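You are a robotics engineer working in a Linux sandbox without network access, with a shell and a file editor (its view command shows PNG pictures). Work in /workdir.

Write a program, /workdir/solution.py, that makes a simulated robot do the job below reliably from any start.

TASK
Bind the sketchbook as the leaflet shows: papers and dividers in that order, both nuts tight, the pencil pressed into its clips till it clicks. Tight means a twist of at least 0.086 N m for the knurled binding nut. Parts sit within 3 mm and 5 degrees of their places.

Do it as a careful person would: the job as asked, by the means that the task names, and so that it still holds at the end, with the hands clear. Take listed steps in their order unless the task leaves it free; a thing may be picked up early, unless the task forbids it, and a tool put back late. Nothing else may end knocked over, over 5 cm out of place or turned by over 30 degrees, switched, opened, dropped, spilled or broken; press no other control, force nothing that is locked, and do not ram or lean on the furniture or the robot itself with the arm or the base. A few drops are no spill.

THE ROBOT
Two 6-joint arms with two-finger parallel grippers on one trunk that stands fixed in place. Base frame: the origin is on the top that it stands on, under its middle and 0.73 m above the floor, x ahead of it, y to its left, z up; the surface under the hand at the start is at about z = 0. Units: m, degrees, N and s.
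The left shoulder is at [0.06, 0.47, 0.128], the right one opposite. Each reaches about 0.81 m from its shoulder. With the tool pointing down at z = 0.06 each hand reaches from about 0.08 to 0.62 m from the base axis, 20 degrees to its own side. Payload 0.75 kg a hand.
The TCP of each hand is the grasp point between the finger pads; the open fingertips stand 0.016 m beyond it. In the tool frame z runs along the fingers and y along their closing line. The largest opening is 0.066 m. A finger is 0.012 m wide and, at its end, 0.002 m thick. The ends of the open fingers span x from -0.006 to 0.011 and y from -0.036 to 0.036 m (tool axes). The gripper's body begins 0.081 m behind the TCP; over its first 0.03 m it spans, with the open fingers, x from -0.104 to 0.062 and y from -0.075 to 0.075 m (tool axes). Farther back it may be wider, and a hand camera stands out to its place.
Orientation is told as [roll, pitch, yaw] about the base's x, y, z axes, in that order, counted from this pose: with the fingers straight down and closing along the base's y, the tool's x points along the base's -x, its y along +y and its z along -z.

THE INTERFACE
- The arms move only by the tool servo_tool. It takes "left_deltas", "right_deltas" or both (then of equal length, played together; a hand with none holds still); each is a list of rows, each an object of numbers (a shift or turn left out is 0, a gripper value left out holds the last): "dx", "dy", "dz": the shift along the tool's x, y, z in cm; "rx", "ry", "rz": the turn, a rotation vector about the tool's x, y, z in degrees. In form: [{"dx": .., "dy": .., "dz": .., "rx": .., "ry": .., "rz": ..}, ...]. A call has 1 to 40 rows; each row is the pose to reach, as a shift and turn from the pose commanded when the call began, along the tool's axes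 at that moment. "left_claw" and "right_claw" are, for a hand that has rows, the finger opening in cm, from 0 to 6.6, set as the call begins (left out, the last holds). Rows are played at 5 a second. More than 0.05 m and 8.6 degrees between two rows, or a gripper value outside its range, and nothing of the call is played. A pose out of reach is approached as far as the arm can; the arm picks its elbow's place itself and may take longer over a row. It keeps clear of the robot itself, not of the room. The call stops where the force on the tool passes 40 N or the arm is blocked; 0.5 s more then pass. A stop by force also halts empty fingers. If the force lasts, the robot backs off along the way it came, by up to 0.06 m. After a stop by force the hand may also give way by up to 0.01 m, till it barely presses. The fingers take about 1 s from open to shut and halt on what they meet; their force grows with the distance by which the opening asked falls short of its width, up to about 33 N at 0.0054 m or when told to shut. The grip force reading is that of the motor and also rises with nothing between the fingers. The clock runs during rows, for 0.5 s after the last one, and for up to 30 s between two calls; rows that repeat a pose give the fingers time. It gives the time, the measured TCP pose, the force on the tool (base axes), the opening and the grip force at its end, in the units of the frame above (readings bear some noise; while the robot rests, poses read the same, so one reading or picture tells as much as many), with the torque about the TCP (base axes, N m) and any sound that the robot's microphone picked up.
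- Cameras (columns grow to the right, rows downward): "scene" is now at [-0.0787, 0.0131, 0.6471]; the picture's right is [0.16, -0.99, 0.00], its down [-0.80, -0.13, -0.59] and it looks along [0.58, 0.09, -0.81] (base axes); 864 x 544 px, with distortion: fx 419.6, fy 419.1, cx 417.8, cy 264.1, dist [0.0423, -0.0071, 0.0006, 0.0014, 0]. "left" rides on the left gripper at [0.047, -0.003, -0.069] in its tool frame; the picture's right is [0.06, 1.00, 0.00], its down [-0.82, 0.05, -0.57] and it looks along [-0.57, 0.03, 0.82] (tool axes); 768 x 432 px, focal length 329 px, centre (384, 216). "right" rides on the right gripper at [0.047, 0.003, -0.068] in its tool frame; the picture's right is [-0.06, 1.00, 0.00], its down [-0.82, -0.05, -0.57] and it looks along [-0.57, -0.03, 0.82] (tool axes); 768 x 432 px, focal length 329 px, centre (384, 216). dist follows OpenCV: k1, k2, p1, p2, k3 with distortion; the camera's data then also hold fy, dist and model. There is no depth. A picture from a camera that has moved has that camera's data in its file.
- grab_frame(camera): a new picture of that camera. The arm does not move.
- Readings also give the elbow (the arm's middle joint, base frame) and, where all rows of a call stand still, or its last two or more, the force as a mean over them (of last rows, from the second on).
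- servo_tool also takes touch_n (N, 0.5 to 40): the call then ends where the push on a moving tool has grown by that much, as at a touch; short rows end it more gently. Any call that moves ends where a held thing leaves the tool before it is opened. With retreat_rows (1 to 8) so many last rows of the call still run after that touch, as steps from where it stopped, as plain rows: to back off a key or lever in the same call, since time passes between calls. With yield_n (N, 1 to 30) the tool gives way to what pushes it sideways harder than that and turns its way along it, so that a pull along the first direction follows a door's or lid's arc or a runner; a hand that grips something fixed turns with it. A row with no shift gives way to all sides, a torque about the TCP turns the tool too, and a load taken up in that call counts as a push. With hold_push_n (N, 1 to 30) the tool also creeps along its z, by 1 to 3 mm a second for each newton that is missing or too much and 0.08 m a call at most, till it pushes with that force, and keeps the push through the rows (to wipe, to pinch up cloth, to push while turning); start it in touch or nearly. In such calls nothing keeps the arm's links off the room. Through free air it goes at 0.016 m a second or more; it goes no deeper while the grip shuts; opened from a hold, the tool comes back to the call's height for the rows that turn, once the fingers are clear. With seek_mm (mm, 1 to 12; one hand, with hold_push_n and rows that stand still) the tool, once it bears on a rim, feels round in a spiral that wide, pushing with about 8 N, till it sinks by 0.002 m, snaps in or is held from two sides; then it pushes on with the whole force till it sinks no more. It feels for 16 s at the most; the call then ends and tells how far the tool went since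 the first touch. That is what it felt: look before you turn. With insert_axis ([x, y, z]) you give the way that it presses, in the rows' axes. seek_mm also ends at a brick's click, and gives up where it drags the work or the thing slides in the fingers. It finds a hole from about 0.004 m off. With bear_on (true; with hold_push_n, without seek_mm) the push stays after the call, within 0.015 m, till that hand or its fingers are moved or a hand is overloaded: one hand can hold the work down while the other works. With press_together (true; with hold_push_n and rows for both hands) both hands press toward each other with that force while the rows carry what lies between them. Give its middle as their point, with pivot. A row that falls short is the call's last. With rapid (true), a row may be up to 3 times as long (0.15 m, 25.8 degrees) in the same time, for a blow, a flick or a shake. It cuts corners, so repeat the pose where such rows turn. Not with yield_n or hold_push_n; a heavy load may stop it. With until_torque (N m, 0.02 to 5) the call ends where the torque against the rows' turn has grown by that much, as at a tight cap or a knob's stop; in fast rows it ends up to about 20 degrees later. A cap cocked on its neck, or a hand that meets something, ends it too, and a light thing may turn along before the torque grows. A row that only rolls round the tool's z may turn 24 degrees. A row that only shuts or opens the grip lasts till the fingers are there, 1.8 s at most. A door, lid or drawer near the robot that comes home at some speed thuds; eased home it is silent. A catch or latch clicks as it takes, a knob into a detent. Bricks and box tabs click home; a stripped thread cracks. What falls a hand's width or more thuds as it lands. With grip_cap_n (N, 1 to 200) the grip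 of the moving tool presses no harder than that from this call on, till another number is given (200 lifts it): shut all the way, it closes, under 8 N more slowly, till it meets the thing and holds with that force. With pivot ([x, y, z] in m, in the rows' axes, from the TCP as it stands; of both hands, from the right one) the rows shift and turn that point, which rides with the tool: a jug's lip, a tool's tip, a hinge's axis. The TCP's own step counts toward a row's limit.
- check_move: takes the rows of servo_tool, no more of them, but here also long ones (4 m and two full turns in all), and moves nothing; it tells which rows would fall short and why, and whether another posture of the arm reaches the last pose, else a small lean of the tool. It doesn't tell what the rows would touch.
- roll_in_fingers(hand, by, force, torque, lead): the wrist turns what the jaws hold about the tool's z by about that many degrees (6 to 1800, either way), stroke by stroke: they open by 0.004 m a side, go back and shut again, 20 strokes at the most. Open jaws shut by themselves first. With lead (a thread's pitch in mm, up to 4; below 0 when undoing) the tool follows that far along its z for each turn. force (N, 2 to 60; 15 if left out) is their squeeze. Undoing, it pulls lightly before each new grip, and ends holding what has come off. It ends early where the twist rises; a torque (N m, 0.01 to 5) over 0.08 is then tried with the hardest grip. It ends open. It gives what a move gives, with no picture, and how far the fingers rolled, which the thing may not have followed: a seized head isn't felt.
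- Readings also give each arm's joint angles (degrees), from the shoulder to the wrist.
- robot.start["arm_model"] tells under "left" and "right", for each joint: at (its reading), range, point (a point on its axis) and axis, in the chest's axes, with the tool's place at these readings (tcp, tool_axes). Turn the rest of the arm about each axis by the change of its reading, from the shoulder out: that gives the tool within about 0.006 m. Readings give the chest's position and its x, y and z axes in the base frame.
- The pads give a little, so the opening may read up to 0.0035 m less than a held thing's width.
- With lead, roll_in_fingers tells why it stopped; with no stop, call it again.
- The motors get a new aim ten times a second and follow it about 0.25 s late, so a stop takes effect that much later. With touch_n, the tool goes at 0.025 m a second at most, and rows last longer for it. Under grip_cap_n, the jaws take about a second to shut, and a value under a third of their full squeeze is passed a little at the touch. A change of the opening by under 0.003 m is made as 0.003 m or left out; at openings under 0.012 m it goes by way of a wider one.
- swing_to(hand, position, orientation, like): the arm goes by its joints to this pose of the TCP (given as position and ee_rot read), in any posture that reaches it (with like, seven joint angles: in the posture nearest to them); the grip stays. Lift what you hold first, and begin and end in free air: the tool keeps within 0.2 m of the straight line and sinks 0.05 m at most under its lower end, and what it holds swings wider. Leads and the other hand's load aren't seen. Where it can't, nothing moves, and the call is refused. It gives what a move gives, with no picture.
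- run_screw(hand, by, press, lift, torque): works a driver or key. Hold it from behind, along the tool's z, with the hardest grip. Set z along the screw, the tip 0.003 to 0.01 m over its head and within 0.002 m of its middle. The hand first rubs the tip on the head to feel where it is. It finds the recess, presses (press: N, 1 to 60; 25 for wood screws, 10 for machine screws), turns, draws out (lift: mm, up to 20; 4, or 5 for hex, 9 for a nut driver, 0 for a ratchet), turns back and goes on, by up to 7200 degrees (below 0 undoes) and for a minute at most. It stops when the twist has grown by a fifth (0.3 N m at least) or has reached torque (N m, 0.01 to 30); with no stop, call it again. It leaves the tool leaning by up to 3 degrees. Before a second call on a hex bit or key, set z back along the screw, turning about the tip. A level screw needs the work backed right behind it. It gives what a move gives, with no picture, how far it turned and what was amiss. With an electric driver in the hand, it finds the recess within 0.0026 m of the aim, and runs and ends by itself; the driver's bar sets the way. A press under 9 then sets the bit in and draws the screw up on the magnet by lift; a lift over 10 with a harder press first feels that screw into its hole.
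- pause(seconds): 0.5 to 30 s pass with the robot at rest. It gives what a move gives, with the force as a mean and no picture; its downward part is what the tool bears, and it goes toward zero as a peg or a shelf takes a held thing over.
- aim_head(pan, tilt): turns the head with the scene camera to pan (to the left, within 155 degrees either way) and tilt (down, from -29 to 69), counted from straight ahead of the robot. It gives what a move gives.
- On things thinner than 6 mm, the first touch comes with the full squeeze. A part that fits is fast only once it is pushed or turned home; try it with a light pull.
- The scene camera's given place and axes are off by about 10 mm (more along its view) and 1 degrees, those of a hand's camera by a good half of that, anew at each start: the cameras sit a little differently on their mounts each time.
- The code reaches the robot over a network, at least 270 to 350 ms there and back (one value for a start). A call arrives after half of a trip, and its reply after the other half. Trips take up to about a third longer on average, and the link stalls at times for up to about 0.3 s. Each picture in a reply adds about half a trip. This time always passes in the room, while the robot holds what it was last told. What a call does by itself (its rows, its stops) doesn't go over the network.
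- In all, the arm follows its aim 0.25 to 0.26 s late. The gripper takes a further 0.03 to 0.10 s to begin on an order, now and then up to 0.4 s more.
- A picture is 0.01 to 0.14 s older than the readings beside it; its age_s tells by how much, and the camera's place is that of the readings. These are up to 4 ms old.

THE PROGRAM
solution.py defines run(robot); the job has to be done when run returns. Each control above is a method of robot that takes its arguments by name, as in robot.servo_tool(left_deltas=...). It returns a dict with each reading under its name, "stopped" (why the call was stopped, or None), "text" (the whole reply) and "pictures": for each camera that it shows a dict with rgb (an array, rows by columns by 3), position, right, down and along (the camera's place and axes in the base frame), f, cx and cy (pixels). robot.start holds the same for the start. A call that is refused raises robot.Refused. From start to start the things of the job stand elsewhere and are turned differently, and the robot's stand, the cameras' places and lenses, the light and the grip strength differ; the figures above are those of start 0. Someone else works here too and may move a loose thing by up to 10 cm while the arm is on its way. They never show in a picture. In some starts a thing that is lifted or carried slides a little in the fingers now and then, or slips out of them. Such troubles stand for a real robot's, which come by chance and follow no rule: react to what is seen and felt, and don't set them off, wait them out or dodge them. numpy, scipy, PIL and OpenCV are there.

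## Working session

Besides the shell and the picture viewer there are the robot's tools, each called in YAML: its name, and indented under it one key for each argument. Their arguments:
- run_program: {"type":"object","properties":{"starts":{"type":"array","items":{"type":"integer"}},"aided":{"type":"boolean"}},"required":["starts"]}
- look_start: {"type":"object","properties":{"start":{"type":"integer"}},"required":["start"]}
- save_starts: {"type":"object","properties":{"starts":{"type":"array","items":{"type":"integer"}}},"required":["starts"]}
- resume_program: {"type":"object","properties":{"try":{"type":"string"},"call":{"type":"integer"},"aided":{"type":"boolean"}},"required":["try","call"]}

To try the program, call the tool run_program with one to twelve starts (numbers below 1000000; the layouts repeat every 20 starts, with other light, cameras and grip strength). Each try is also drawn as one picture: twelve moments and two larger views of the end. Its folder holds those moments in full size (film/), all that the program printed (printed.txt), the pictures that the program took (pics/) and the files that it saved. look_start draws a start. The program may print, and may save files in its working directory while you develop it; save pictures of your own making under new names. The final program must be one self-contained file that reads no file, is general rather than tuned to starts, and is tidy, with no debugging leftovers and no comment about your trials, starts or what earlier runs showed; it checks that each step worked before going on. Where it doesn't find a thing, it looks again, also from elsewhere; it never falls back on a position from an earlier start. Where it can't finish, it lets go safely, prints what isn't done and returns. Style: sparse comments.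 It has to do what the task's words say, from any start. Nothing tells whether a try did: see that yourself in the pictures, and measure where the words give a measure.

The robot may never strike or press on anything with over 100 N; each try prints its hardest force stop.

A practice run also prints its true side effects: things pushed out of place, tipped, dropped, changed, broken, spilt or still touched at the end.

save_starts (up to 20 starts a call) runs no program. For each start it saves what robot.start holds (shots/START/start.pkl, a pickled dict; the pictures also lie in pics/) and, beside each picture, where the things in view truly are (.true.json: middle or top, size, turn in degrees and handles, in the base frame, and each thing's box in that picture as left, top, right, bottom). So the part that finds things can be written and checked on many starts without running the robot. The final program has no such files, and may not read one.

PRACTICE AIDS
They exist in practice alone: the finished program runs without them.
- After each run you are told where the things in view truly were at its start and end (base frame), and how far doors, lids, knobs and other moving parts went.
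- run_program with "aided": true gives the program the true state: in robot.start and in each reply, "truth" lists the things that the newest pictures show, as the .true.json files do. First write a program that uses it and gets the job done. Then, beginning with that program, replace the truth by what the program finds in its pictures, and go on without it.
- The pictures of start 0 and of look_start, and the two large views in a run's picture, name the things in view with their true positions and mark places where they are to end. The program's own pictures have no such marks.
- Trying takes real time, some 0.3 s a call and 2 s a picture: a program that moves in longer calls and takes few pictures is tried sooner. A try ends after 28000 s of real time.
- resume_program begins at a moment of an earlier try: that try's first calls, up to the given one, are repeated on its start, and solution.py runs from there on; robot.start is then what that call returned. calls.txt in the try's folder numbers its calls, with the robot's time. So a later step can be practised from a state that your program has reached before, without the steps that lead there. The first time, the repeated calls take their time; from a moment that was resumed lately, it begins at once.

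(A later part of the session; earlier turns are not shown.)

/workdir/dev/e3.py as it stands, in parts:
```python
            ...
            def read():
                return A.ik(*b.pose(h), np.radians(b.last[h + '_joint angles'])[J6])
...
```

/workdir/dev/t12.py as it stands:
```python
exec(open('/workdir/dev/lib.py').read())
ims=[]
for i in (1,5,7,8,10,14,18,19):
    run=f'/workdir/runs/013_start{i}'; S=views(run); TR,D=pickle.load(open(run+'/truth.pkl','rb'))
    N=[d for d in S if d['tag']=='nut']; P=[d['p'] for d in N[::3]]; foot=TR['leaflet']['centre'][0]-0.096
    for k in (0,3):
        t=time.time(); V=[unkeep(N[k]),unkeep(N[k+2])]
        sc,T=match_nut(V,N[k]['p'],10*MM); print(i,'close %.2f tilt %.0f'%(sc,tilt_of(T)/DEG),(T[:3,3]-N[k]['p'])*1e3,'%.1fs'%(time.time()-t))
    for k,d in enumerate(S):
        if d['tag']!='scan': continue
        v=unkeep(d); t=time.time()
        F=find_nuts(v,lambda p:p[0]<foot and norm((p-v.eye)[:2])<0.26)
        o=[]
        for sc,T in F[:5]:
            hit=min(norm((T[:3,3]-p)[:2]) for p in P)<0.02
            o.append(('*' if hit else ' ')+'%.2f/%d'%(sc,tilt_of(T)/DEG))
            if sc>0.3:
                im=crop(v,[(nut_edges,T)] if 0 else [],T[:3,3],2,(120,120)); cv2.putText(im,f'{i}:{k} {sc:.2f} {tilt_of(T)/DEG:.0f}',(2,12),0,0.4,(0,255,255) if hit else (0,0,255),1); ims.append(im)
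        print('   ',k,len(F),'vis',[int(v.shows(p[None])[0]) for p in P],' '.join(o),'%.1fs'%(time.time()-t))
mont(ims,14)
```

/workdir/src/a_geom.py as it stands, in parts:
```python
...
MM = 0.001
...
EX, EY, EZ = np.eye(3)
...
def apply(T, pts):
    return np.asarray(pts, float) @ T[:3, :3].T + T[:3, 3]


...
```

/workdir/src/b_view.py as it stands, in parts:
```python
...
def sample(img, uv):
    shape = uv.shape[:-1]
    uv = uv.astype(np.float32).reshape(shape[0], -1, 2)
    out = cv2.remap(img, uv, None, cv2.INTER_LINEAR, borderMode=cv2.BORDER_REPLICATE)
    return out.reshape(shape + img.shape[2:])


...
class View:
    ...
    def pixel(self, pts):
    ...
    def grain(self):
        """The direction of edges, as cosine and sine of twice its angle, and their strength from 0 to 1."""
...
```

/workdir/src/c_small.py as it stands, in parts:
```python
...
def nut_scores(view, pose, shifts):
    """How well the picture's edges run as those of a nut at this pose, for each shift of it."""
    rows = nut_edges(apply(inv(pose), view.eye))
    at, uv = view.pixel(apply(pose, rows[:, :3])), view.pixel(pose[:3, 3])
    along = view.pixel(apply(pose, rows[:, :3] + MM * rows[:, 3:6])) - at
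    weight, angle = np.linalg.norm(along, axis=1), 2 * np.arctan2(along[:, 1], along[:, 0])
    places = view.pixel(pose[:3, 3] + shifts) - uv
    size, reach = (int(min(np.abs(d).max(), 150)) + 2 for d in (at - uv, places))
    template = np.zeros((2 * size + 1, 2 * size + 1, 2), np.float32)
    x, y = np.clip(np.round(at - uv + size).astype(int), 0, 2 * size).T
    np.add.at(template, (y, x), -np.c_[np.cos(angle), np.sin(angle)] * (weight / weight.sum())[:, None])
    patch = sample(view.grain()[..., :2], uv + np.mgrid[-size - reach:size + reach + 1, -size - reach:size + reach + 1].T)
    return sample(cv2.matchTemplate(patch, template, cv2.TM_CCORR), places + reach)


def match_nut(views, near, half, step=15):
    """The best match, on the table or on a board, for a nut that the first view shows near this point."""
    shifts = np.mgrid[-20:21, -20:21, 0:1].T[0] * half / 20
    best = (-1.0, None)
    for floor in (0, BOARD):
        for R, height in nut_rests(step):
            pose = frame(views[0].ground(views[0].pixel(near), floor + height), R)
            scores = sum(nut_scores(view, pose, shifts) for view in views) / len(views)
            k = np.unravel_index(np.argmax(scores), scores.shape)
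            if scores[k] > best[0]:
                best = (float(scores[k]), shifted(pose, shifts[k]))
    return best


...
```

View /workdir/v/a.png

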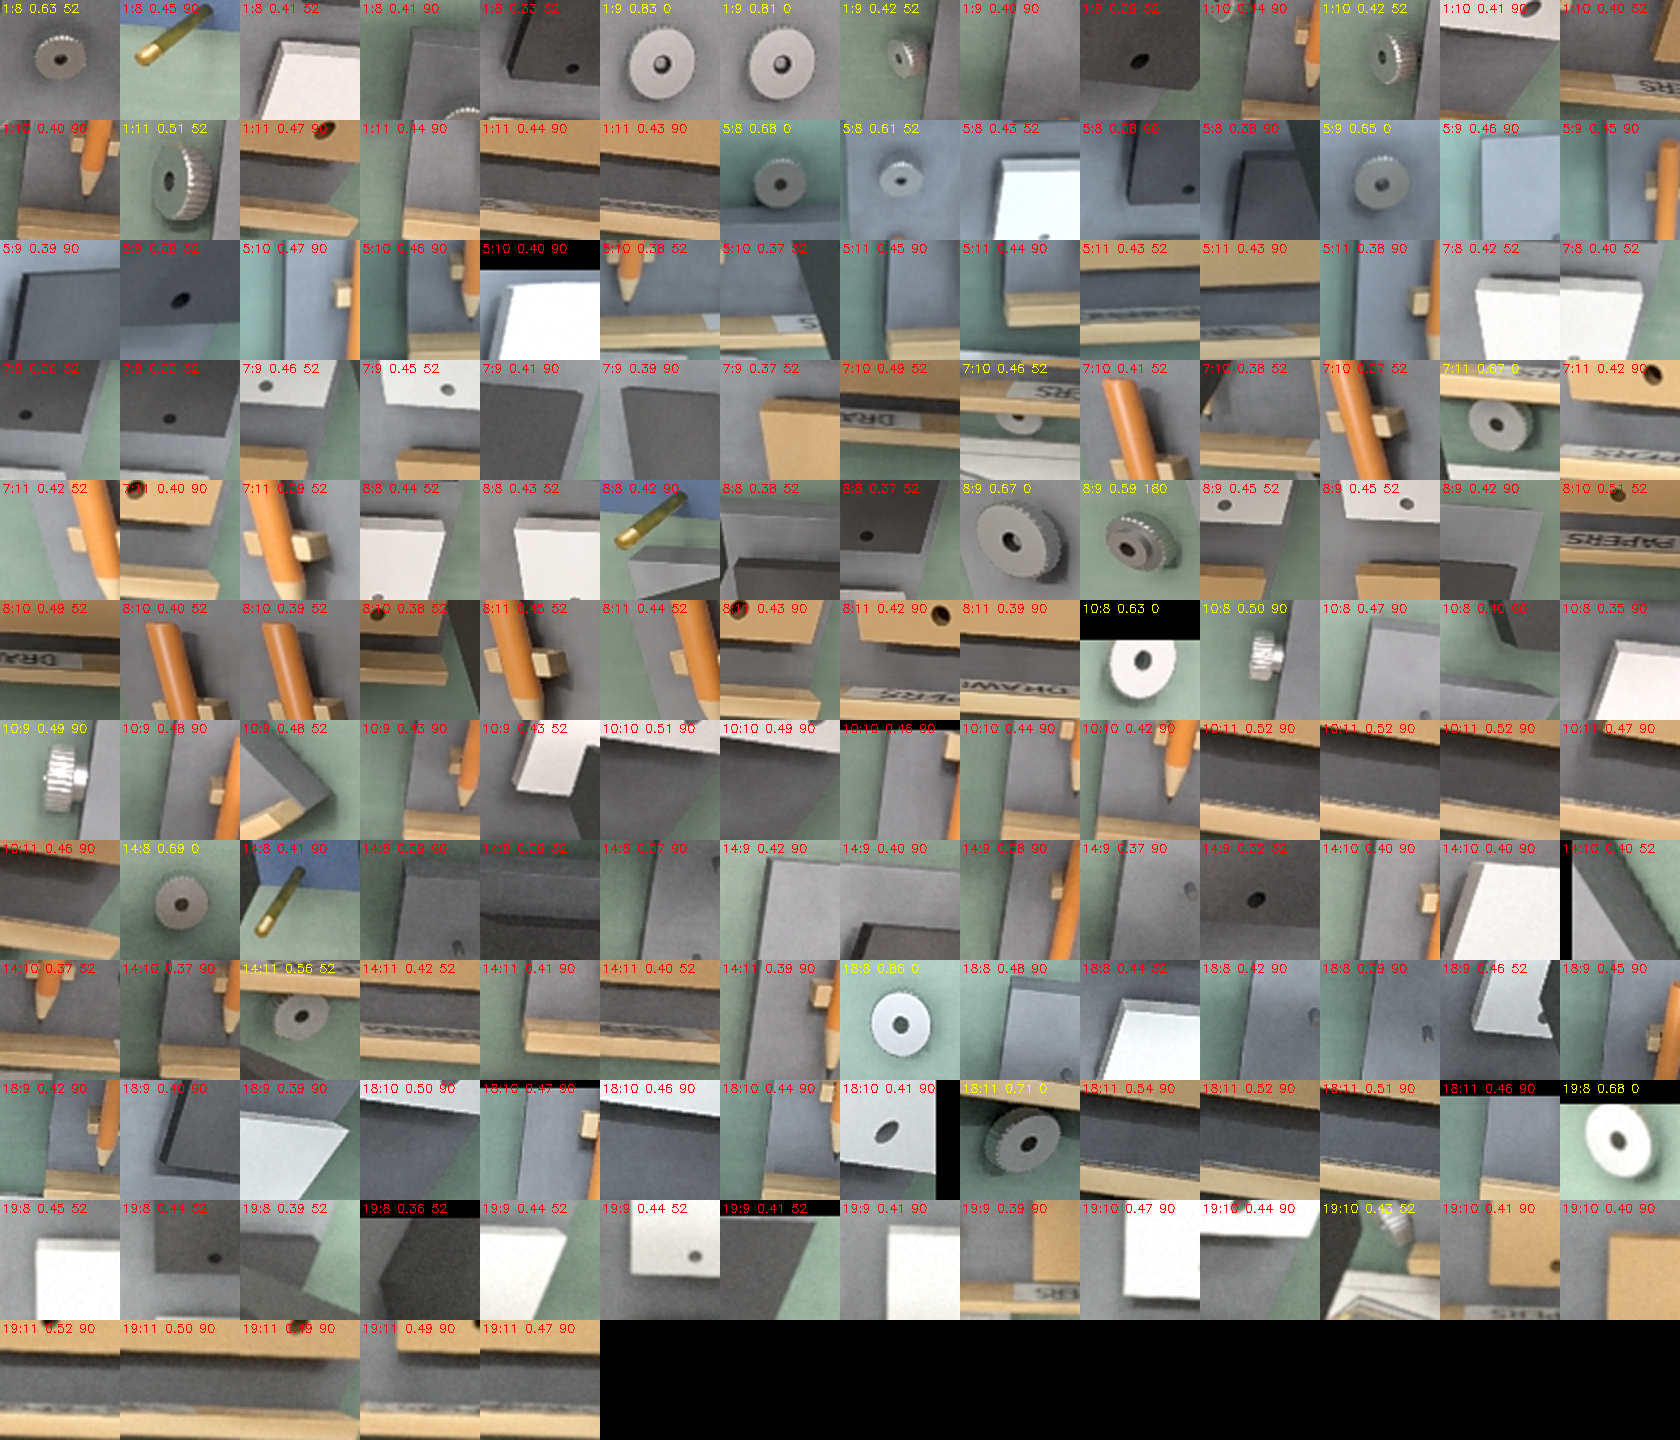

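```bash
cd /workdir && python - <<'E'
s=open('/workdir/src/c_small.py').read()
a=s.index('    template = np.zeros'); b=s.index('def match_nut')
s=s[:a]+'''    x, y = np.clip(np.round(at - uv + size).astype(int), 0, 2 * size).T
    patch = sample(view.grain()[..., :2], uv + np.mgrid[-size - reach:size + reach + 1, -size - reach:size + reach + 1].T)
    axis = view.pixel(apply(pose, EZ * MM)) - uv
    lengthwise = np.cos(angle - 2 * np.arctan2(axis[1], axis[0])) > 0
    scores = []
    for part in (weight * lengthwise, weight * ~lengthwise):
        template = np.zeros((2 * size + 1, 2 * size + 1, 2), np.float32)
        np.add.at(template, (y, x), -np.c_[np.cos(angle), np.sin(angle)] * (part / max(part.sum(), 1))[:, None])
        scores.append(sample(cv2.matchTemplate(patch, template, cv2.TM_CCORR), places + reach))
    return 0.75 * np.min(scores, 0) + 0.25 * np.max(scores, 0)


'''+s[b:]
open('/workdir/src/c_small.py','w').write(s)
E
python dev/t12.py | cut -c1-90
```

```text
1 close 0.49 tilt 0 [0.9  1.39 1.5 ] 1.5s
1 close 0.48 tilt 52 [1.26 2.86 1.86] 1.5s
    8 12 vis [1, 1] *0.62/51  0.33/90  0.31/51  0.30/90  0.27/90 3.5s
    9 12 vis [1, 1] *0.80/0 *0.78/0 *0.42/51  0.37/90  0.33/51 3.4s
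    10 12 vis [0, 1] *0.40/51  0.38/90  0.37/90  0.35/51  0.31/90 3.0s
    11 12 vis [0, 1] *0.43/0  0.34/90  0.32/51  0.31/90  0.31/51 3.5s
5 close 0.73 tilt 0 [-4.45  2.    1.5 ] 1.4s
5 close 0.62 tilt 0 [-4.47  3.51  1.5 ] 1.3s
    8 12 vis [1, 1] *0.64/0 *0.60/51  0.39/90  0.37/90  0.31/51 3.3s
    9 12 vis [0, 1] *0.62/0  0.36/90  0.35/51  0.33/90  0.28/90 3.1s
    10 12 vis [0, 0]  0.40/90  0.35/51  0.31/90  0.30/51  0.28/90 3.3s
    11 12 vis [0, 0]  0.42/90  0.42/90  0.27/51  0.27/51  0.24/0 3.3s
7 close 0.68 tilt 0 [-0.01 -2.42  1.5 ] 1.4s
7 close 0.87 tilt 0 [0.07 4.35 1.5 ] 1.1s
    8 12 vis [0, 1]  0.31/51  0.30/51  0.29/51  0.28/51  0.28/51 3.2s
    9 12 vis [0, 1]  0.32/90  0.30/90  0.30/51  0.27/51  0.25/51 3.3s
    10 12 vis [0, 1]  0.31/51  0.31/51 *0.31/51  0.30/90  0.29/51 3.5s
    11 12 vis [0, 1] *0.62/51  0.25/90  0.20/51  0.19/51  0.17/0 3.4s
8 close 0.57 tilt 0 [0.41 1.99 1.5 ] 1.3s
8 close 0.62 tilt 180 [ 0.96  2.95 -2.5 ] 1.3s
    8 12 vis [0, 0]  0.33/51  0.33/51  0.29/51  0.29/51  0.26/51 3.2s
    9 12 vis [1, 1] *0.62/0 *0.50/180  0.34/90  0.31/90  0.27/0 3.2s
    10 12 vis [0, 0]  0.31/90  0.31/51  0.29/51  0.28/51  0.26/90 3.1s
    11 12 vis [0, 0]  0.24/90  0.23/51  0.21/51  0.18/90  0.17/51 3.2s
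10 close 0.67 tilt 0 [-3.1  -1.07  1.5 ] 1.2s
10 close 0.49 tilt 90 [-3.61  0.98  0.3 ] 1.2s
    8 12 vis [1, 1] *0.58/0 *0.43/90  0.34/90  0.32/90  0.29/51 3.2s
    9 12 vis [0, 1] *0.41/90  0.37/51  0.35/90  0.34/51  0.31/51 3.1s
    10 12 vis [0, 0]  0.37/90  0.35/90  0.35/51  0.33/90  0.33/90 3.7s
    11 12 vis [0, 0]  0.36/90  0.31/90  0.30/90  0.27/90  0.23/51 3.6s
14 close 0.04 tilt 90 [-17.24  -6.2   21.3 ] 1.4s
14 close 0.74 tilt 0 [-1.03  2.9   1.5 ] 1.4s
    8 12 vis [1, 1] *0.63/0  0.29/90  0.27/51  0.22/51  0.21/51 3.4s
    9 12 vis [0, 1]  0.35/90  0.32/90  0.30/51  0.26/90  0.21/90 3.2s
    10 12 vis [0, 0]  0.39/90  0.35/51  0.34/51  0.31/90  0.26/90 3.3s
    11 12 vis [0, 1] *0.55/51  0.41/90  0.28/51  0.27/0  0.24/90 3.5s
18 close 0.66 tilt 0 [ 0.01 -0.05  1.5 ] 1.4s
18 close 0.75 tilt 0 [1.03 1.99 1.5 ] 1.3s
    8 12 vis [1, 1] *0.84/0  0.36/90  0.35/90  0.33/90  0.29/51 3.0s
    9 12 vis [0, 1]  0.36/51  0.34/51  0.32/51  0.32/90  0.30/90 3.0s
    10 12 vis [0, 0]  0.38/90  0.34/90  0.33/90  0.32/90  0.31/51 3.3s
    11 12 vis [0, 1] *0.62/0  0.33/90  0.31/90  0.30/51  0.29/90 3.4s
19 close 0.61 tilt 0 [-2.59 -2.48  1.5 ] 1.2s
19 close 0.26 tilt 0 [ 0.5   3.86 -0.5 ] 1.1s
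    8 12 vis [1, 1] *0.57/0  0.34/51  0.32/51  0.30/51  0.28/90 3.1s
    9 12 vis [0, 1]  0.36/90  0.33/90  0.31/51 *0.31/90  0.31/51 3.2s
    10 12 vis [0, 1]  0.33/90  0.31/51 *0.30/90  0.30/0  0.30/90 3.1s
    11 12 vis [0, 1]  0.35/90 *0.30/90  0.26/90  0.23/90  0.23/51 3.4s
```

```bash
cd /workdir && ls && ls src dev runs | head -100 && wc -l src/*.py && cat src/a_geom.py src/b_view.py
```

```text
dev
pics
runs
shots
solution.py
src
start0
v
dev:
a1.py
a2.py
a3.py
arm1.py
base0.py
build.sh
col.py
dbg.py
e1.py
e2.py
e3.py
e4.py
e5.py
e6.py
fing.py
fits.pkl
k1.py
k2.py
k3.py
kin0.py
last.sh
lib.py
mont.py
mounts.pkl
show.py
t1.py
t10.py
t11.py
t12.py
t2.py
t3.py
t4.py
t5.py
t6.py
t7.py
t8.py
t9.py
tr.py
x1.py
x2.py

runs:
002_start0
003_start0
004_start0
005_start1
005_start2
005_start4
005_start9
006_start2
007_start2
008_start2
009_start2
010_start2
011_start2
012_start2
012_start7
013_start1
013_start10
013_start14
013_start18
013_start19
013_start5
013_start7
013_start8

src:
a_geom.py
b_view.py
c_parts.py
c_small.py
d_arm.py
e_job.py
   78 src/a_geom.py
  247 src/b_view.py
  115 src/c_parts.py
   72 src/c_small.py
  257 src/d_arm.py
  237 src/e_job.py
 1006 total
"""Binds the sketchbook: stacks the leaves on the posts, tightens both nuts, clips the pencil in."""
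import cv2
import numpy as np
from scipy.ndimage import gaussian_filter1d
from scipy.spatial.transform import Rotation

MM = 0.001
DEG = np.pi / 180
EX, EY, EZ = np.eye(3)
DOWN = np.diag([-1.0, 1.0, -1.0])


class Trouble(Exception):
    pass


def rot(vec):
    return cv2.Rodrigues(np.asarray(vec, float).reshape(3, 1))[0]


def rotvec(R):
    return Rotation.from_matrix(R).as_rotvec()


def frame(p=(0, 0, 0), R=np.eye(3)):
    T = np.eye(4)
    T[:3, :3], T[:3, 3] = R, p
    return T


def flat(p, yaw):
    return frame(p, rot(EZ * yaw))


def inv(T):
    return frame(-T[:3, :3].T @ T[:3, 3], T[:3, :3].T)


def apply(T, pts):
    return np.asarray(pts, float) @ T[:3, :3].T + T[:3, 3]


def shifted(T, d):
    return frame(T[:3, 3] + d, T[:3, :3])


def gap(A, B):
    """Shift and turn, in the parent's axes, that take frame A to frame B."""
    return np.r_[B[:3, 3] - A[:3, 3], rotvec(B[:3, :3] @ A[:3, :3].T)]


def nudged(T, d):
    return frame(T[:3, 3] + d[:3], rot(d[3:]) @ T[:3, :3])


def yaw_of(T):
    return np.arctan2(T[1, 0], T[0, 0])


def tilt_of(T):
    return np.arccos(np.clip(T[2, 2], -1, 1))


def wrap(a):
    return (a + np.pi) % (2 * np.pi) - np.pi


def unit(v):
    return v / np.maximum(np.linalg.norm(v, axis=-1, keepdims=True), 1e-12)


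def norm(v):
    return float(np.linalg.norm(v))


def hand_down(p, yaw):
    return frame(p, rot(EZ * yaw) @ DOWN)


# Colours are log(R/G), log(B/G) and log brightness, with the table top as the reference.
TABLE = np.array([-0.19, -0.11, 0.0])
HUES = {'blue': (-0.28, 0.35), 'brown': (0.26, -0.46), 'orange': (0.52, -0.60), 'red': (0.93, -0.10),
        'yellow': (0.17, -1.10), 'walnut': (0.36, -0.28), 'brass': (0.14, -0.85), 'table': (-0.19, -0.11)}
GAMMA = 2.2


def sample(img, uv):
    shape = uv.shape[:-1]
    uv = uv.astype(np.float32).reshape(shape[0], -1, 2)
    out = cv2.remap(img, uv, None, cv2.INTER_LINEAR, borderMode=cv2.BORDER_REPLICATE)
    return out.reshape(shape + img.shape[2:])


def step(x, width):
    return 0.5 + 0.5 * np.tanh(x / width)


def given_pose(pic):
    return frame(pic['position'], Rotation.from_matrix(np.c_[pic['right'], pic['down'], pic['along']]).as_matrix())


class View:
    """A picture with the camera's pose and a mask of the pixels that nothing of the robot hides."""

    def __init__(self, pic, pose):
        self.rgb = pic['rgb'].astype(np.float32)
        self.pose = pose
        self.focal = np.array([pic['f'], pic.get('fy', pic['f'])])
        self.centre = np.array([pic['cx'], pic['cy']]) - 0.5
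        self.dist = np.array(pic.get('dist', np.zeros(5)), float)
        self.free = np.zeros(self.rgb.shape[:2], np.float32)
        self.free[3:-3, 3:-3] = 1
        log = np.log(cv2.GaussianBlur(self.rgb, (0, 0), 1.0) + 6)
        tone = np.dstack([log[..., 0] - log[..., 1], log[..., 2] - log[..., 1], log.mean(2)])
        few = tone[::3, ::3].reshape(-1, 3)
        green = few[(few[:, 0] < -0.09) & (few[:, 1] < -0.02) & (few[:, 1] > -0.3) & (few[:, 2] > 3.9)]
        table = np.median(green, 0) if len(green) > 300 else TABLE + [0, 0, 4.8]
        self.tone = (tone - table + TABLE).astype(np.float32)
        self.maps = {}

    @property
    def eye(self):
        return self.pose[:3, 3]

    def pixel(self, pts):
        c = (np.asarray(pts, float) - self.eye) @ self.pose[:3, :3]
        xy = np.clip(c[..., :2] / np.maximum(c[..., 2:], 1e-3), -2.5, 2.5)
        if self.dist.any():
            k1, k2, p1, p2, k3 = self.dist
            x, y = xy[..., 0], xy[..., 1]
            r2 = x * x + y * y
            near = np.minimum(r2, 2.5)
            k = 1 + near * (k1 + near * (k2 + near * k3))
            xy = np.stack([x * k + 2 * p1 * x * y + p2 * (r2 + 2 * x * x), y * k + p1 * (r2 + 2 * y * y) + 2 * p2 * x * y], -1)
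        return xy * self.focal + self.centre

    def hide(self, pts, margin=3, flat=False):
        """Masks the convex hull of these points, or of these pixels if flat."""
        uv = pts if flat else self.pixel(pts)
        hull = cv2.convexHull(np.round(uv).astype(np.int32))
        cv2.fillConvexPoly(self.free, hull, 0)
        cv2.polylines(self.free, [hull], True, 0, 2 * margin + 1)

    def shows(self, pts):
        return sample(self.free, self.pixel(pts)) > 0.99

    def likeness(self, colour):
        if colour not in self.maps:
            a, b, light = self.tone.transpose(2, 0, 1)
            if colour in HUES:
                size = np.hypot(*HUES[colour])
                ca, cb = np.array(HUES[colour]) / size
                along, across = (a * ca + b * cb) / size, np.abs(a * cb - b * ca)
                like = step(along - 0.55, 0.12) * step(1.8 - along, 0.2) * step(0.06 + 0.11 * size - across, 0.035)
            else:
                like = step(0.11 - np.hypot(a, b - 0.01), 0.03)
                if colour == 'white':
                    like = like * step(light - 0.2, 0.1)
                elif colour == 'black':
                    like = like * step(-0.62 - light, 0.12)
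            self.maps[colour] = like.astype(np.float32)
        return self.maps[colour]

    def grain(self):
        """The direction of edges, as cosine and sine of twice its angle, and their strength from 0 to 1."""
        if 'grain' not in self.maps:
            log = np.log(cv2.GaussianBlur(self.rgb, (0, 0), 0.8) + 12)
            log = 2 * log - log.mean(2, keepdims=True)
            gx, gy = (cv2.Sobel(log, -1, *order, scale=1 / 8) for order in ((1, 0), (0, 1)))
            grain = np.dstack([(gx * gx - gy * gy).sum(2), 2 * (gx * gy).sum(2), (gx * gx + gy * gy).sum(2)])
            grain = cv2.GaussianBlur(grain, (0, 0), 0.8)
            grain /= grain[..., 2:] + 4 * np.median(grain[self.free > 0, 2]) + 3e-4
            self.maps['grain'] = grain * self.free[..., None]
        return self.maps['grain']

    def ground(self, uv, z):
        """Where the ray through a pixel of an undistorted picture meets the level plane at z."""
        ray = self.pose[:3, :3] @ np.r_[(uv - self.centre) / self.focal, 1]
        return self.eye + ray * (z - self.eye[2]) / min(ray[2], -1e-3)

    def plan(self, img, middle, half, res):
        """The picture laid out on the level plane through middle: rows along y, columns along x."""
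        xs, ys = (np.arange(-round(h / res), round(h / res) + 1) * res for h in half)
        grid = np.stack(np.broadcast_arrays(xs[None], ys[:, None], 0.0), -1) + middle
        uv = self.pixel(grid)
        return sample(img, uv), (sample(self.free, uv) > 0.99).astype(np.float32), grid

    def edges(self, img, uv, normal, reach, falling):
        """Offsets and strengths of the three clearest edges along each normal."""
        s = np.arange(-reach - 2.5, reach + 2.6, 0.5)
        at = uv[:, None] + s[None, :, None] * normal[:, None]
        side = (normal[:, ::-1] * [1, -1])[:, None]
        profile = sum(sample(img, at + t * side) for t in (-1.5, 0, 1.5)) / 3
        if not falling:
            level = profile.mean(axis=(1, 2), keepdims=True) + 8
            profile = (profile / level) ** GAMMA * level / GAMMA
        slope = gaussian_filter1d(profile, 1.7, axis=1, order=1, mode='nearest') * 2
        slope = np.maximum(-slope, 0) if falling else np.linalg.norm(slope.reshape(*at.shape[:2], -1), axis=2)
        a, b, c = slope[:, 3:-5], slope[:, 4:-4], slope[:, 5:-3]
        peaks = np.where((b > a) & (b >= c) & (sample(self.free, at)[:, 4:-4] > 0.99), b, 0)
        offsets = s[4:-4] + 0.25 * (a - c) / np.minimum(a - 2 * b + c, -1e-9)
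        best = np.argsort(-peaks, axis=1)[:, :3]
        return np.take_along_axis(offsets, best, 1), np.take_along_axis(peaks, best, 1)


def line(a, b, out, gauge=3 * MM):
    """Rows of point, tangent and outward direction along a straight edge."""
    a, b = np.array(a, float), np.array(b, float)
    n = max(2, int(norm(b - a) / gauge))
    t = (np.arange(n)[:, None] + 0.5) / n
    return np.hstack([a + t * (b - a), np.tile(np.r_[unit(b - a), out], (n, 1))])


def ring(centre, radius, n, start=0.0, sweep=2 * np.pi):
    t = start + (np.arange(n) + 0.5) / max(n, 1) * sweep
    out = np.c_[np.cos(t), np.sin(t), np.zeros(n)]
    return np.hstack([centre + radius * out, np.cross(EZ, out), out])


def rod(a, b, radius, eye, gauge=2 * MM):
    a, b = np.array(a, float), np.array(b, float)
    side = unit(np.cross(b - a, eye - a))
    return np.vstack([line(a + s * radius * side, b + s * radius * side, s * side, gauge) for s in (1, -1)])


def lathe(centre, profile, eye, gauge):
    """The outline, seen from above, of an upright turned body; profile lists radius and height from the bottom up."""
    eye = eye - centre
    far, azimuth = max(norm(eye[:2]), 1e-6), np.arctan2(eye[1], eye[0])
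    walls = list(zip(profile, profile[1:]))
    limits = [np.arccos(np.clip((r - (r - r1) / (z1 - z) * (eye[2] - z)) / far, -1, 1)) for (r, z), (r1, z1) in walls]
    rows = []
    for side in (1, -1):
        for ((r, z), (r1, z1)), limit in zip(walls, limits):
            out = np.array([np.cos(azimuth + side * limit), np.sin(azimuth + side * limit), 0])
            if 0 < limit < np.pi:
                rows.append(line(centre + r * out + EZ * z, centre + r1 * out + EZ * z1, out, gauge))
        for (r, z), a, b in zip(profile, [0] + limits, limits + [np.pi]):
            rows.append(ring(centre + EZ * z, r, max(0, round((b - a) * r / gauge * 2)), azimuth + side * a, side * (b - a)))
    return np.vstack(rows)


def prism(corners, low, high, eye, rims=True):
    """The outline of an upright prism, with the top rims of the walls that face the eye."""
    edges = []
    for a, b in zip(corners, np.roll(corners, -1, axis=0)):
        out = unit(np.array([b[1] - a[1], a[0] - b[0], 0]))
        facing = out[:2] @ (eye[:2] - a)
        wall = facing * (high - low) / max(norm(eye - [*(a + b) / 2, high]) ** 2, 1e-9)
        edges.append(line([*a, low if facing > 0 else high], [*b, low if facing > 0 else high], out))
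        if rims and wall > 0.012:
            edges.append(line([*a, high], [*b, high], out))
    return np.vstack(edges)


class Fit:
    def __init__(self, pose, info, hits, seen):
        self.pose, self.info, self.hits, self.seen = pose, info, hits, seen
        self.share = hits / max(seen, 1)


def fit(view, shape, pose, spread, reaches, colour=None, prior=None):
    """Moves a thing's pose till its edges lie on those of the picture or of a colour's region.

    spread gives the standard deviations of the prior pose: three shifts and three turns in base axes.
    """
    prior = pose if prior is None else prior
    stiff = np.diag(1 / np.asarray(spread, float) ** 2)
    img, faint = (view.likeness(colour), 0.04) if colour else (view.rgb, 1.5)
    info, hits, seen = np.zeros((6, 6)), 0, 0
    for reach in reaches:
        rows = shape(apply(inv(pose), view.eye))
        rows = rows[view.shows(apply(pose, rows[:, :3]))] if len(rows) else rows
        if len(rows) < 4:
            return Fit(pose, info, 0, 0)
        pts = apply(pose, rows[:, :3])
        uv = view.pixel(pts)
        normal = unit(view.pixel(pts + 1e-4 * rows[:, 3:6] @ pose[:3, :3].T) - uv)[:, ::-1] * [1, -1]
        outward = view.pixel(pts + 1e-4 * rows[:, 6:9] @ pose[:3, :3].T) - uv
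        normal *= np.where((normal * outward).sum(1) < 0, -1, 1)[:, None]
        offsets, strength = view.edges(img, uv, normal, reach, colour is not None)
        clear = strength > np.maximum(faint, 0.2 * strength[:, :1])
        for scale in np.array([0.6, 0.4, 0.25, 0.2]) * reach:
            pts = apply(pose, rows[:, :3])
            now = view.pixel(pts)
            miss = offsets - ((now - uv) * normal).sum(1)[:, None]
            pick = np.argmax(np.where(clear, np.sqrt(strength) / (1 + (miss / scale) ** 2), -1), 1)[:, None]
            miss, found, power = (np.take_along_axis(x, pick, 1)[:, 0] for x in (miss, clear, strength))
            J = np.stack([((view.pixel(pts + 1e-5 * e) - now) * normal).sum(1) / 1e-5 for e in np.eye(3)], 1)
            J = np.hstack([J, np.cross(pts - pose[:3, 3], J)])
            w = found * np.minimum(1, power / (3 * faint)) / (1 + (miss / scale) ** 2) ** 2 / max(0.7, reach / 4) ** 2
            info = J.T @ (J * w[:, None])
            pose = nudged(pose, np.linalg.solve(info + stiff, J.T @ (w * miss) + stiff @ gap(pose, prior)))
        hits, seen = int((found & (np.abs(miss) < max(0.9, reach / 4))).sum()), len(rows)
    return Fit(pose, info, hits, seen)


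def spread(across, height, tilt, yaw):
    return np.array([across * MM, across * MM, height * MM, tilt * DEG, tilt * DEG, yaw * DEG])


def find_bar(view, colour, size, middle, half, yaws, res=1.5 * MM, allowed=None):
    """Best match of a coloured rectangle on a level plane: its score from 0 to 1 and its pose."""
    length, width = size
    pad = length / 2 + 10 * MM
    like, free, grid = view.plan(view.likeness(colour), middle, np.add(half, pad), res)
    n = int(pad / res)
    y, x = np.mgrid[-n:n + 1, -n:n + 1] * res
    best = (0.0, flat(middle, yaws[0]))
    for yaw in yaws:
        u, v = x * np.cos(yaw) + y * np.sin(yaw), y * np.cos(yaw) - x * np.sin(yaw)
        beyond = np.maximum(np.abs(u) - length / 2, np.abs(v) - width / 2)
        score = 1
        for band, value in (((beyond < 0) & (beyond > -9 * MM), like), ((beyond > MM) & (beyond < 8 * MM), 1 - like)):
            band = (band / band.sum()).astype(np.float32)
            shown = cv2.matchTemplate(free, band, cv2.TM_CCORR)
            score = score * cv2.matchTemplate(value * free, band, cv2.TM_CCORR) / np.maximum(shown, 0.45)
        places = grid[n:-n, n:-n]
        if allowed:
            score = score * allowed(places)
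        k = np.unravel_index(np.argmax(score), score.shape)
        if score[k] > best[0]:
            best = (float(score[k]), flat(places[k], yaw))
    return best
```

```bash
cd /workdir && cat src/c_parts.py src/c_small.py
```

```text
LENGTH, WIDTH = 160 * MM, 56 * MM
POSTS = np.array([[-55, 19.5, 0], [55, 19.5, 0]]) * MM
POST_TOP, POST_RADIUS, HOLE_RADIUS = 50 * MM, 2.55 * MM, 3 * MM
RISER = 26 * MM


def rectangle(length, width):
    return np.array([[-1, -1], [1, -1], [1, 1], [-1, 1]]) * [length / 2, width / 2]


def box(length, width, low, high):
    return np.array([[*corner, z] for corner in rectangle(length, width) for z in (low, high)])


class Leaf:
    """A flat part. Its frame is in the middle of its underside, x toward the tabs, y toward the spine."""

    def __init__(self, name, colour, thick, squeeze, width=WIDTH, tab=False):
        self.name, self.colour, self.thick, self.squeeze, self.width, self.tab = name, colour, thick, squeeze, width, tab
        self.holes = POSTS * [1, width == WIDTH, 0]
        self.pose = None

    def outline(self, eye, rims=False):
        rows = prism(rectangle(LENGTH, self.width), 0, self.thick, eye, rims)
        return rows[rows[:, 0] < LENGTH / 2 - 0.1 * MM] if self.tab else rows

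    def shape(self, eye):
        return np.vstack([self.outline(eye, True)] + [ring(h + EZ * self.thick, HOLE_RADIUS, 12) for h in self.holes])

    def corners(self):
        return box(LENGTH + 16 * MM * self.tab, self.width, 0, self.thick)


def post_outline(post, base, eye):
    profile = [(POST_RADIUS, base + MM), (POST_RADIUS, POST_TOP - 1.5 * MM), (1.5 * MM, POST_TOP)]
    rows = lathe(post, profile, eye, 1.2 * MM)
    return rows[rows[:, 2] > base + 1.01 * MM]


def stands_out(view, spots, radius):
    """How much the colour at these spots differs from that round them, on average."""
    spots = spots[view.shows(spots)]
    if not len(spots):
        return 0.0
    inner, outer = (sample(view.tone, view.pixel(spots[:, None] + ring(0, k * radius, 10)[:, :3])) for k in (0.5, 1.9))
    return float(np.linalg.norm(inner - np.median(outer, 1, keepdims=True), axis=2).mean())


def fit_leaf(view, leaf, guess, room, shape=None):
    rough = fit(view, leaf.outline, guess, room, (20, 12, 6), leaf.colour)
    return fit(view, shape or leaf.shape, rough.pose, room, (6, 3.5, 2.5, 2.5), prior=guess)


def find_leaf(view, leaf, near, half, turn):
    """The best match for a leaf that lies level at the height of near, within half and turn of it."""
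    yaws = yaw_of(near) + np.arange(-turn, turn + 1, 3) * DEG
    score, top = find_bar(view, leaf.colour, (LENGTH, leaf.width), near[:3, 3] + EZ * leaf.thick, (half, half), yaws)
    return score, shifted(top, -EZ * leaf.thick)


class Book:
    """The back cover and what is stacked on it."""

    def __init__(self):
        self.leaves = [Leaf('back cover', 'blue', 4 * MM, 20)]
        self.pose = None

    @property
    def height(self):
        return sum(leaf.thick for leaf in self.leaves)

    def seat(self, leaf):
        """Where a leaf lies, or is to lie, in the book's frame."""
        below = self.leaves[:self.leaves.index(leaf)] if leaf in self.leaves else self.leaves
        return frame(POSTS[0] - leaf.holes[0] + EZ * sum(other.thick for other in below))

    @property
    def top(self):
        return [leaf for leaf in self.leaves if leaf.width == WIDTH][-1]

    def posts(self, eye):
        return np.vstack([post_outline(post, max(self.height, 20 * MM), eye) for post in POSTS])

    def shape(self, eye):
        seat = self.seat(self.top)[:3, 3]
        return np.vstack([self.top.outline(eye - seat, True) + np.r_[seat, np.zeros(6)], self.posts(eye)])

    def fit(self, view, guess, room):
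        seat = self.seat(self.top)
        rough = fit(view, self.top.outline, guess @ seat, room, (20, 12, 6), self.top.colour)
        return fit(view, self.shape, rough.pose @ inv(seat), room, (9, 6, 3.5, 2.5, 2.5), prior=guess)

    def find_posts(self, view, near, half=14 * MM):
        """Matches the outlines of the posts against the brass in the picture: a score from 0 to 1 and the pose."""
        steps = np.arange(-half, half + 1e-6, 0.5 * MM)
        shifts = np.stack(np.broadcast_arrays(steps[:, None], steps[None], 0.0), -1).reshape(-1, 1, 3)
        scores = []
        for post in POSTS:
            rows = post_outline(post, 37 * MM, apply(inv(near), view.eye))
            inner, outer = (view.pixel(apply(near, rows[:, :3] + k * rows[:, 6:] + shifts)) for k in (-0.9 * MM, 1.2 * MM))
            shown = sample(view.free, inner) * sample(view.free, outer)
            brass = view.likeness('brass')
            match = (shown * sample(brass, inner) * (1 - sample(brass, outer))).sum(1)
            scores.append((match / np.maximum(shown.sum(1), 0.6 * len(rows))).reshape(len(steps), -1))
        scores[1] = cv2.dilate(scores[1], np.ones((3, 1)))
        row = np.argmax(scores[0].max(1) + scores[1].max(1))
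        ys = [steps[np.argmax(score[row])] for score in scores]
        yaw = (ys[1] - ys[0]) / (POSTS[1, 0] - POSTS[0, 0])
        return min(score[row].max() for score in scores), near @ flat([steps[row] + yaw * POSTS[0, 1], np.mean(ys), 0], yaw)

    def fit_posts(self, view, guess, room):
        rough = fit(view, self.posts, guess, room, (5, 3), 'brass')
        return fit(view, self.shape, rough.pose, room, (3, 2.5, 2), prior=guess)


# The nut's frame is in the middle of its knurled head, with z up and the collar below.
NUT_RADIUS, NUT_HALF, COLLAR_RADIUS, NUT_FOOT, BORE = np.array([10.3, 4.5, 6.7, 8.5, 2.75]) * MM
BOARD = 18 * MM
TIPPED = 51.5 * DEG
NUT_FACE = np.vstack([ring(EZ * NUT_HALF, NUT_RADIUS, 36), ring(EZ * NUT_HALF, BORE, 18)])
NUT_EDGES = np.vstack([NUT_FACE, ring(-EZ * NUT_HALF, NUT_RADIUS, 24), ring(-EZ * NUT_FOOT, COLLAR_RADIUS, 24),
                       ring(-EZ * NUT_FOOT, BORE, 18)]
                      + [line(p[:3] - EZ * NUT_HALF, p[:3] + EZ * NUT_HALF, p[6:], 2.9 * MM) for p in ring(0, NUT_RADIUS, 16)])


def nut_edges(eye):
    """The nut's rims and ribs that it doesn't hide itself."""
    rays = NUT_EDGES[:, None, :3] + unit(eye - NUT_EDGES[:, :3])[:, None] * np.array([0.7, 1.5, 3, 6, 10])[:, None] * MM
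    radius, z = np.linalg.norm(rays[..., :2], axis=2), rays[..., 2]
    solid = (z < NUT_HALF) & (z > -NUT_FOOT) & (radius < np.where(z > -NUT_HALF, NUT_RADIUS, COLLAR_RADIUS))
    return NUT_EDGES[~solid.any(1)]


def nut_rests(step):
    """The ways a nut can rest, as turns and heights over its floor: upright, upside down, tipped, on its side."""
    yield np.eye(3), NUT_FOOT
    yield rot(EY * np.pi), NUT_HALF
    for tilt in (TIPPED, 90 * DEG):
        for azimuth in np.arange(0, 360, step) * DEG:
            yield rot(EZ * azimuth) @ rot(EY * tilt), NUT_RADIUS * np.sin(tilt) + NUT_HALF * np.cos(tilt)


def nut_scores(view, pose, shifts):
    """How well the picture's edges run as those of a nut at this pose, for each shift of it."""
    rows = nut_edges(apply(inv(pose), view.eye))
    at, uv = view.pixel(apply(pose, rows[:, :3])), view.pixel(pose[:3, 3])
    along = view.pixel(apply(pose, rows[:, :3] + MM * rows[:, 3:6])) - at
    weight, angle = np.linalg.norm(along, axis=1), 2 * np.arctan2(along[:, 1], along[:, 0])
    places = view.pixel(pose[:3, 3] + shifts) - uv
    size, reach = (int(min(np.abs(d).max(), 150)) + 2 for d in (at - uv, places))
    x, y = np.clip(np.round(at - uv + size).astype(int), 0, 2 * size).T
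    patch = sample(view.grain()[..., :2], uv + np.mgrid[-size - reach:size + reach + 1, -size - reach:size + reach + 1].T)
    axis = view.pixel(apply(pose, EZ * MM)) - uv
    lengthwise = np.cos(angle - 2 * np.arctan2(axis[1], axis[0])) > 0
    scores = []
    for part in (weight * lengthwise, weight * ~lengthwise):
        template = np.zeros((2 * size + 1, 2 * size + 1, 2), np.float32)
        np.add.at(template, (y, x), -np.c_[np.cos(angle), np.sin(angle)] * (part / max(part.sum(), 1))[:, None])
        scores.append(sample(cv2.matchTemplate(patch, template, cv2.TM_CCORR), places + reach))
    return 0.75 * np.min(scores, 0) + 0.25 * np.max(scores, 0)


def match_nut(views, near, half, step=15):
    """The best match, on the table or on a board, for a nut that the first view shows near this point."""
    shifts = np.mgrid[-20:21, -20:21, 0:1].T[0] * half / 20
    best = (-1.0, None)
    for floor in (0, BOARD):
        for R, height in nut_rests(step):
            pose = frame(views[0].ground(views[0].pixel(near), floor + height), R)
            scores = sum(nut_scores(view, pose, shifts) for view in views) / len(views)
            k = np.unravel_index(np.argmax(scores), scores.shape)
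            if scores[k] > best[0]:
                best = (float(scores[k]), shifted(pose, shifts[k]))
    return best


def find_nuts(view, allowed, count=12):
    """Matches for nuts where edges of all directions come together, the best first."""
    scale = view.focal[0] / norm(view.ground(view.centre - [0, 120], BOARD) - view.eye)
    grain = cv2.GaussianBlur(view.grain(), (0, 0), 0.7 * NUT_RADIUS * scale)
    grey = cv2.GaussianBlur(step(0.22 - np.hypot(*view.tone[..., :2].transpose(2, 0, 1)), 0.04), (0, 0), 0.5 * NUT_RADIUS * scale)
    busy = (grain[..., 2] - 0.7 * np.linalg.norm(grain[..., :2], axis=2)) * grey * view.free
    peaks = np.argwhere((busy == cv2.dilate(busy, np.ones((11, 11)))) & (busy > 0.06))
    places = [view.ground(uv, BOARD) for uv in peaks[np.argsort(-busy[tuple(peaks.T)])][:, ::-1]]
    return sorted((match_nut([view], p, 10 * MM, 24) for p in list(filter(allowed, places))[:count]), key=lambda m: -m[0])
```

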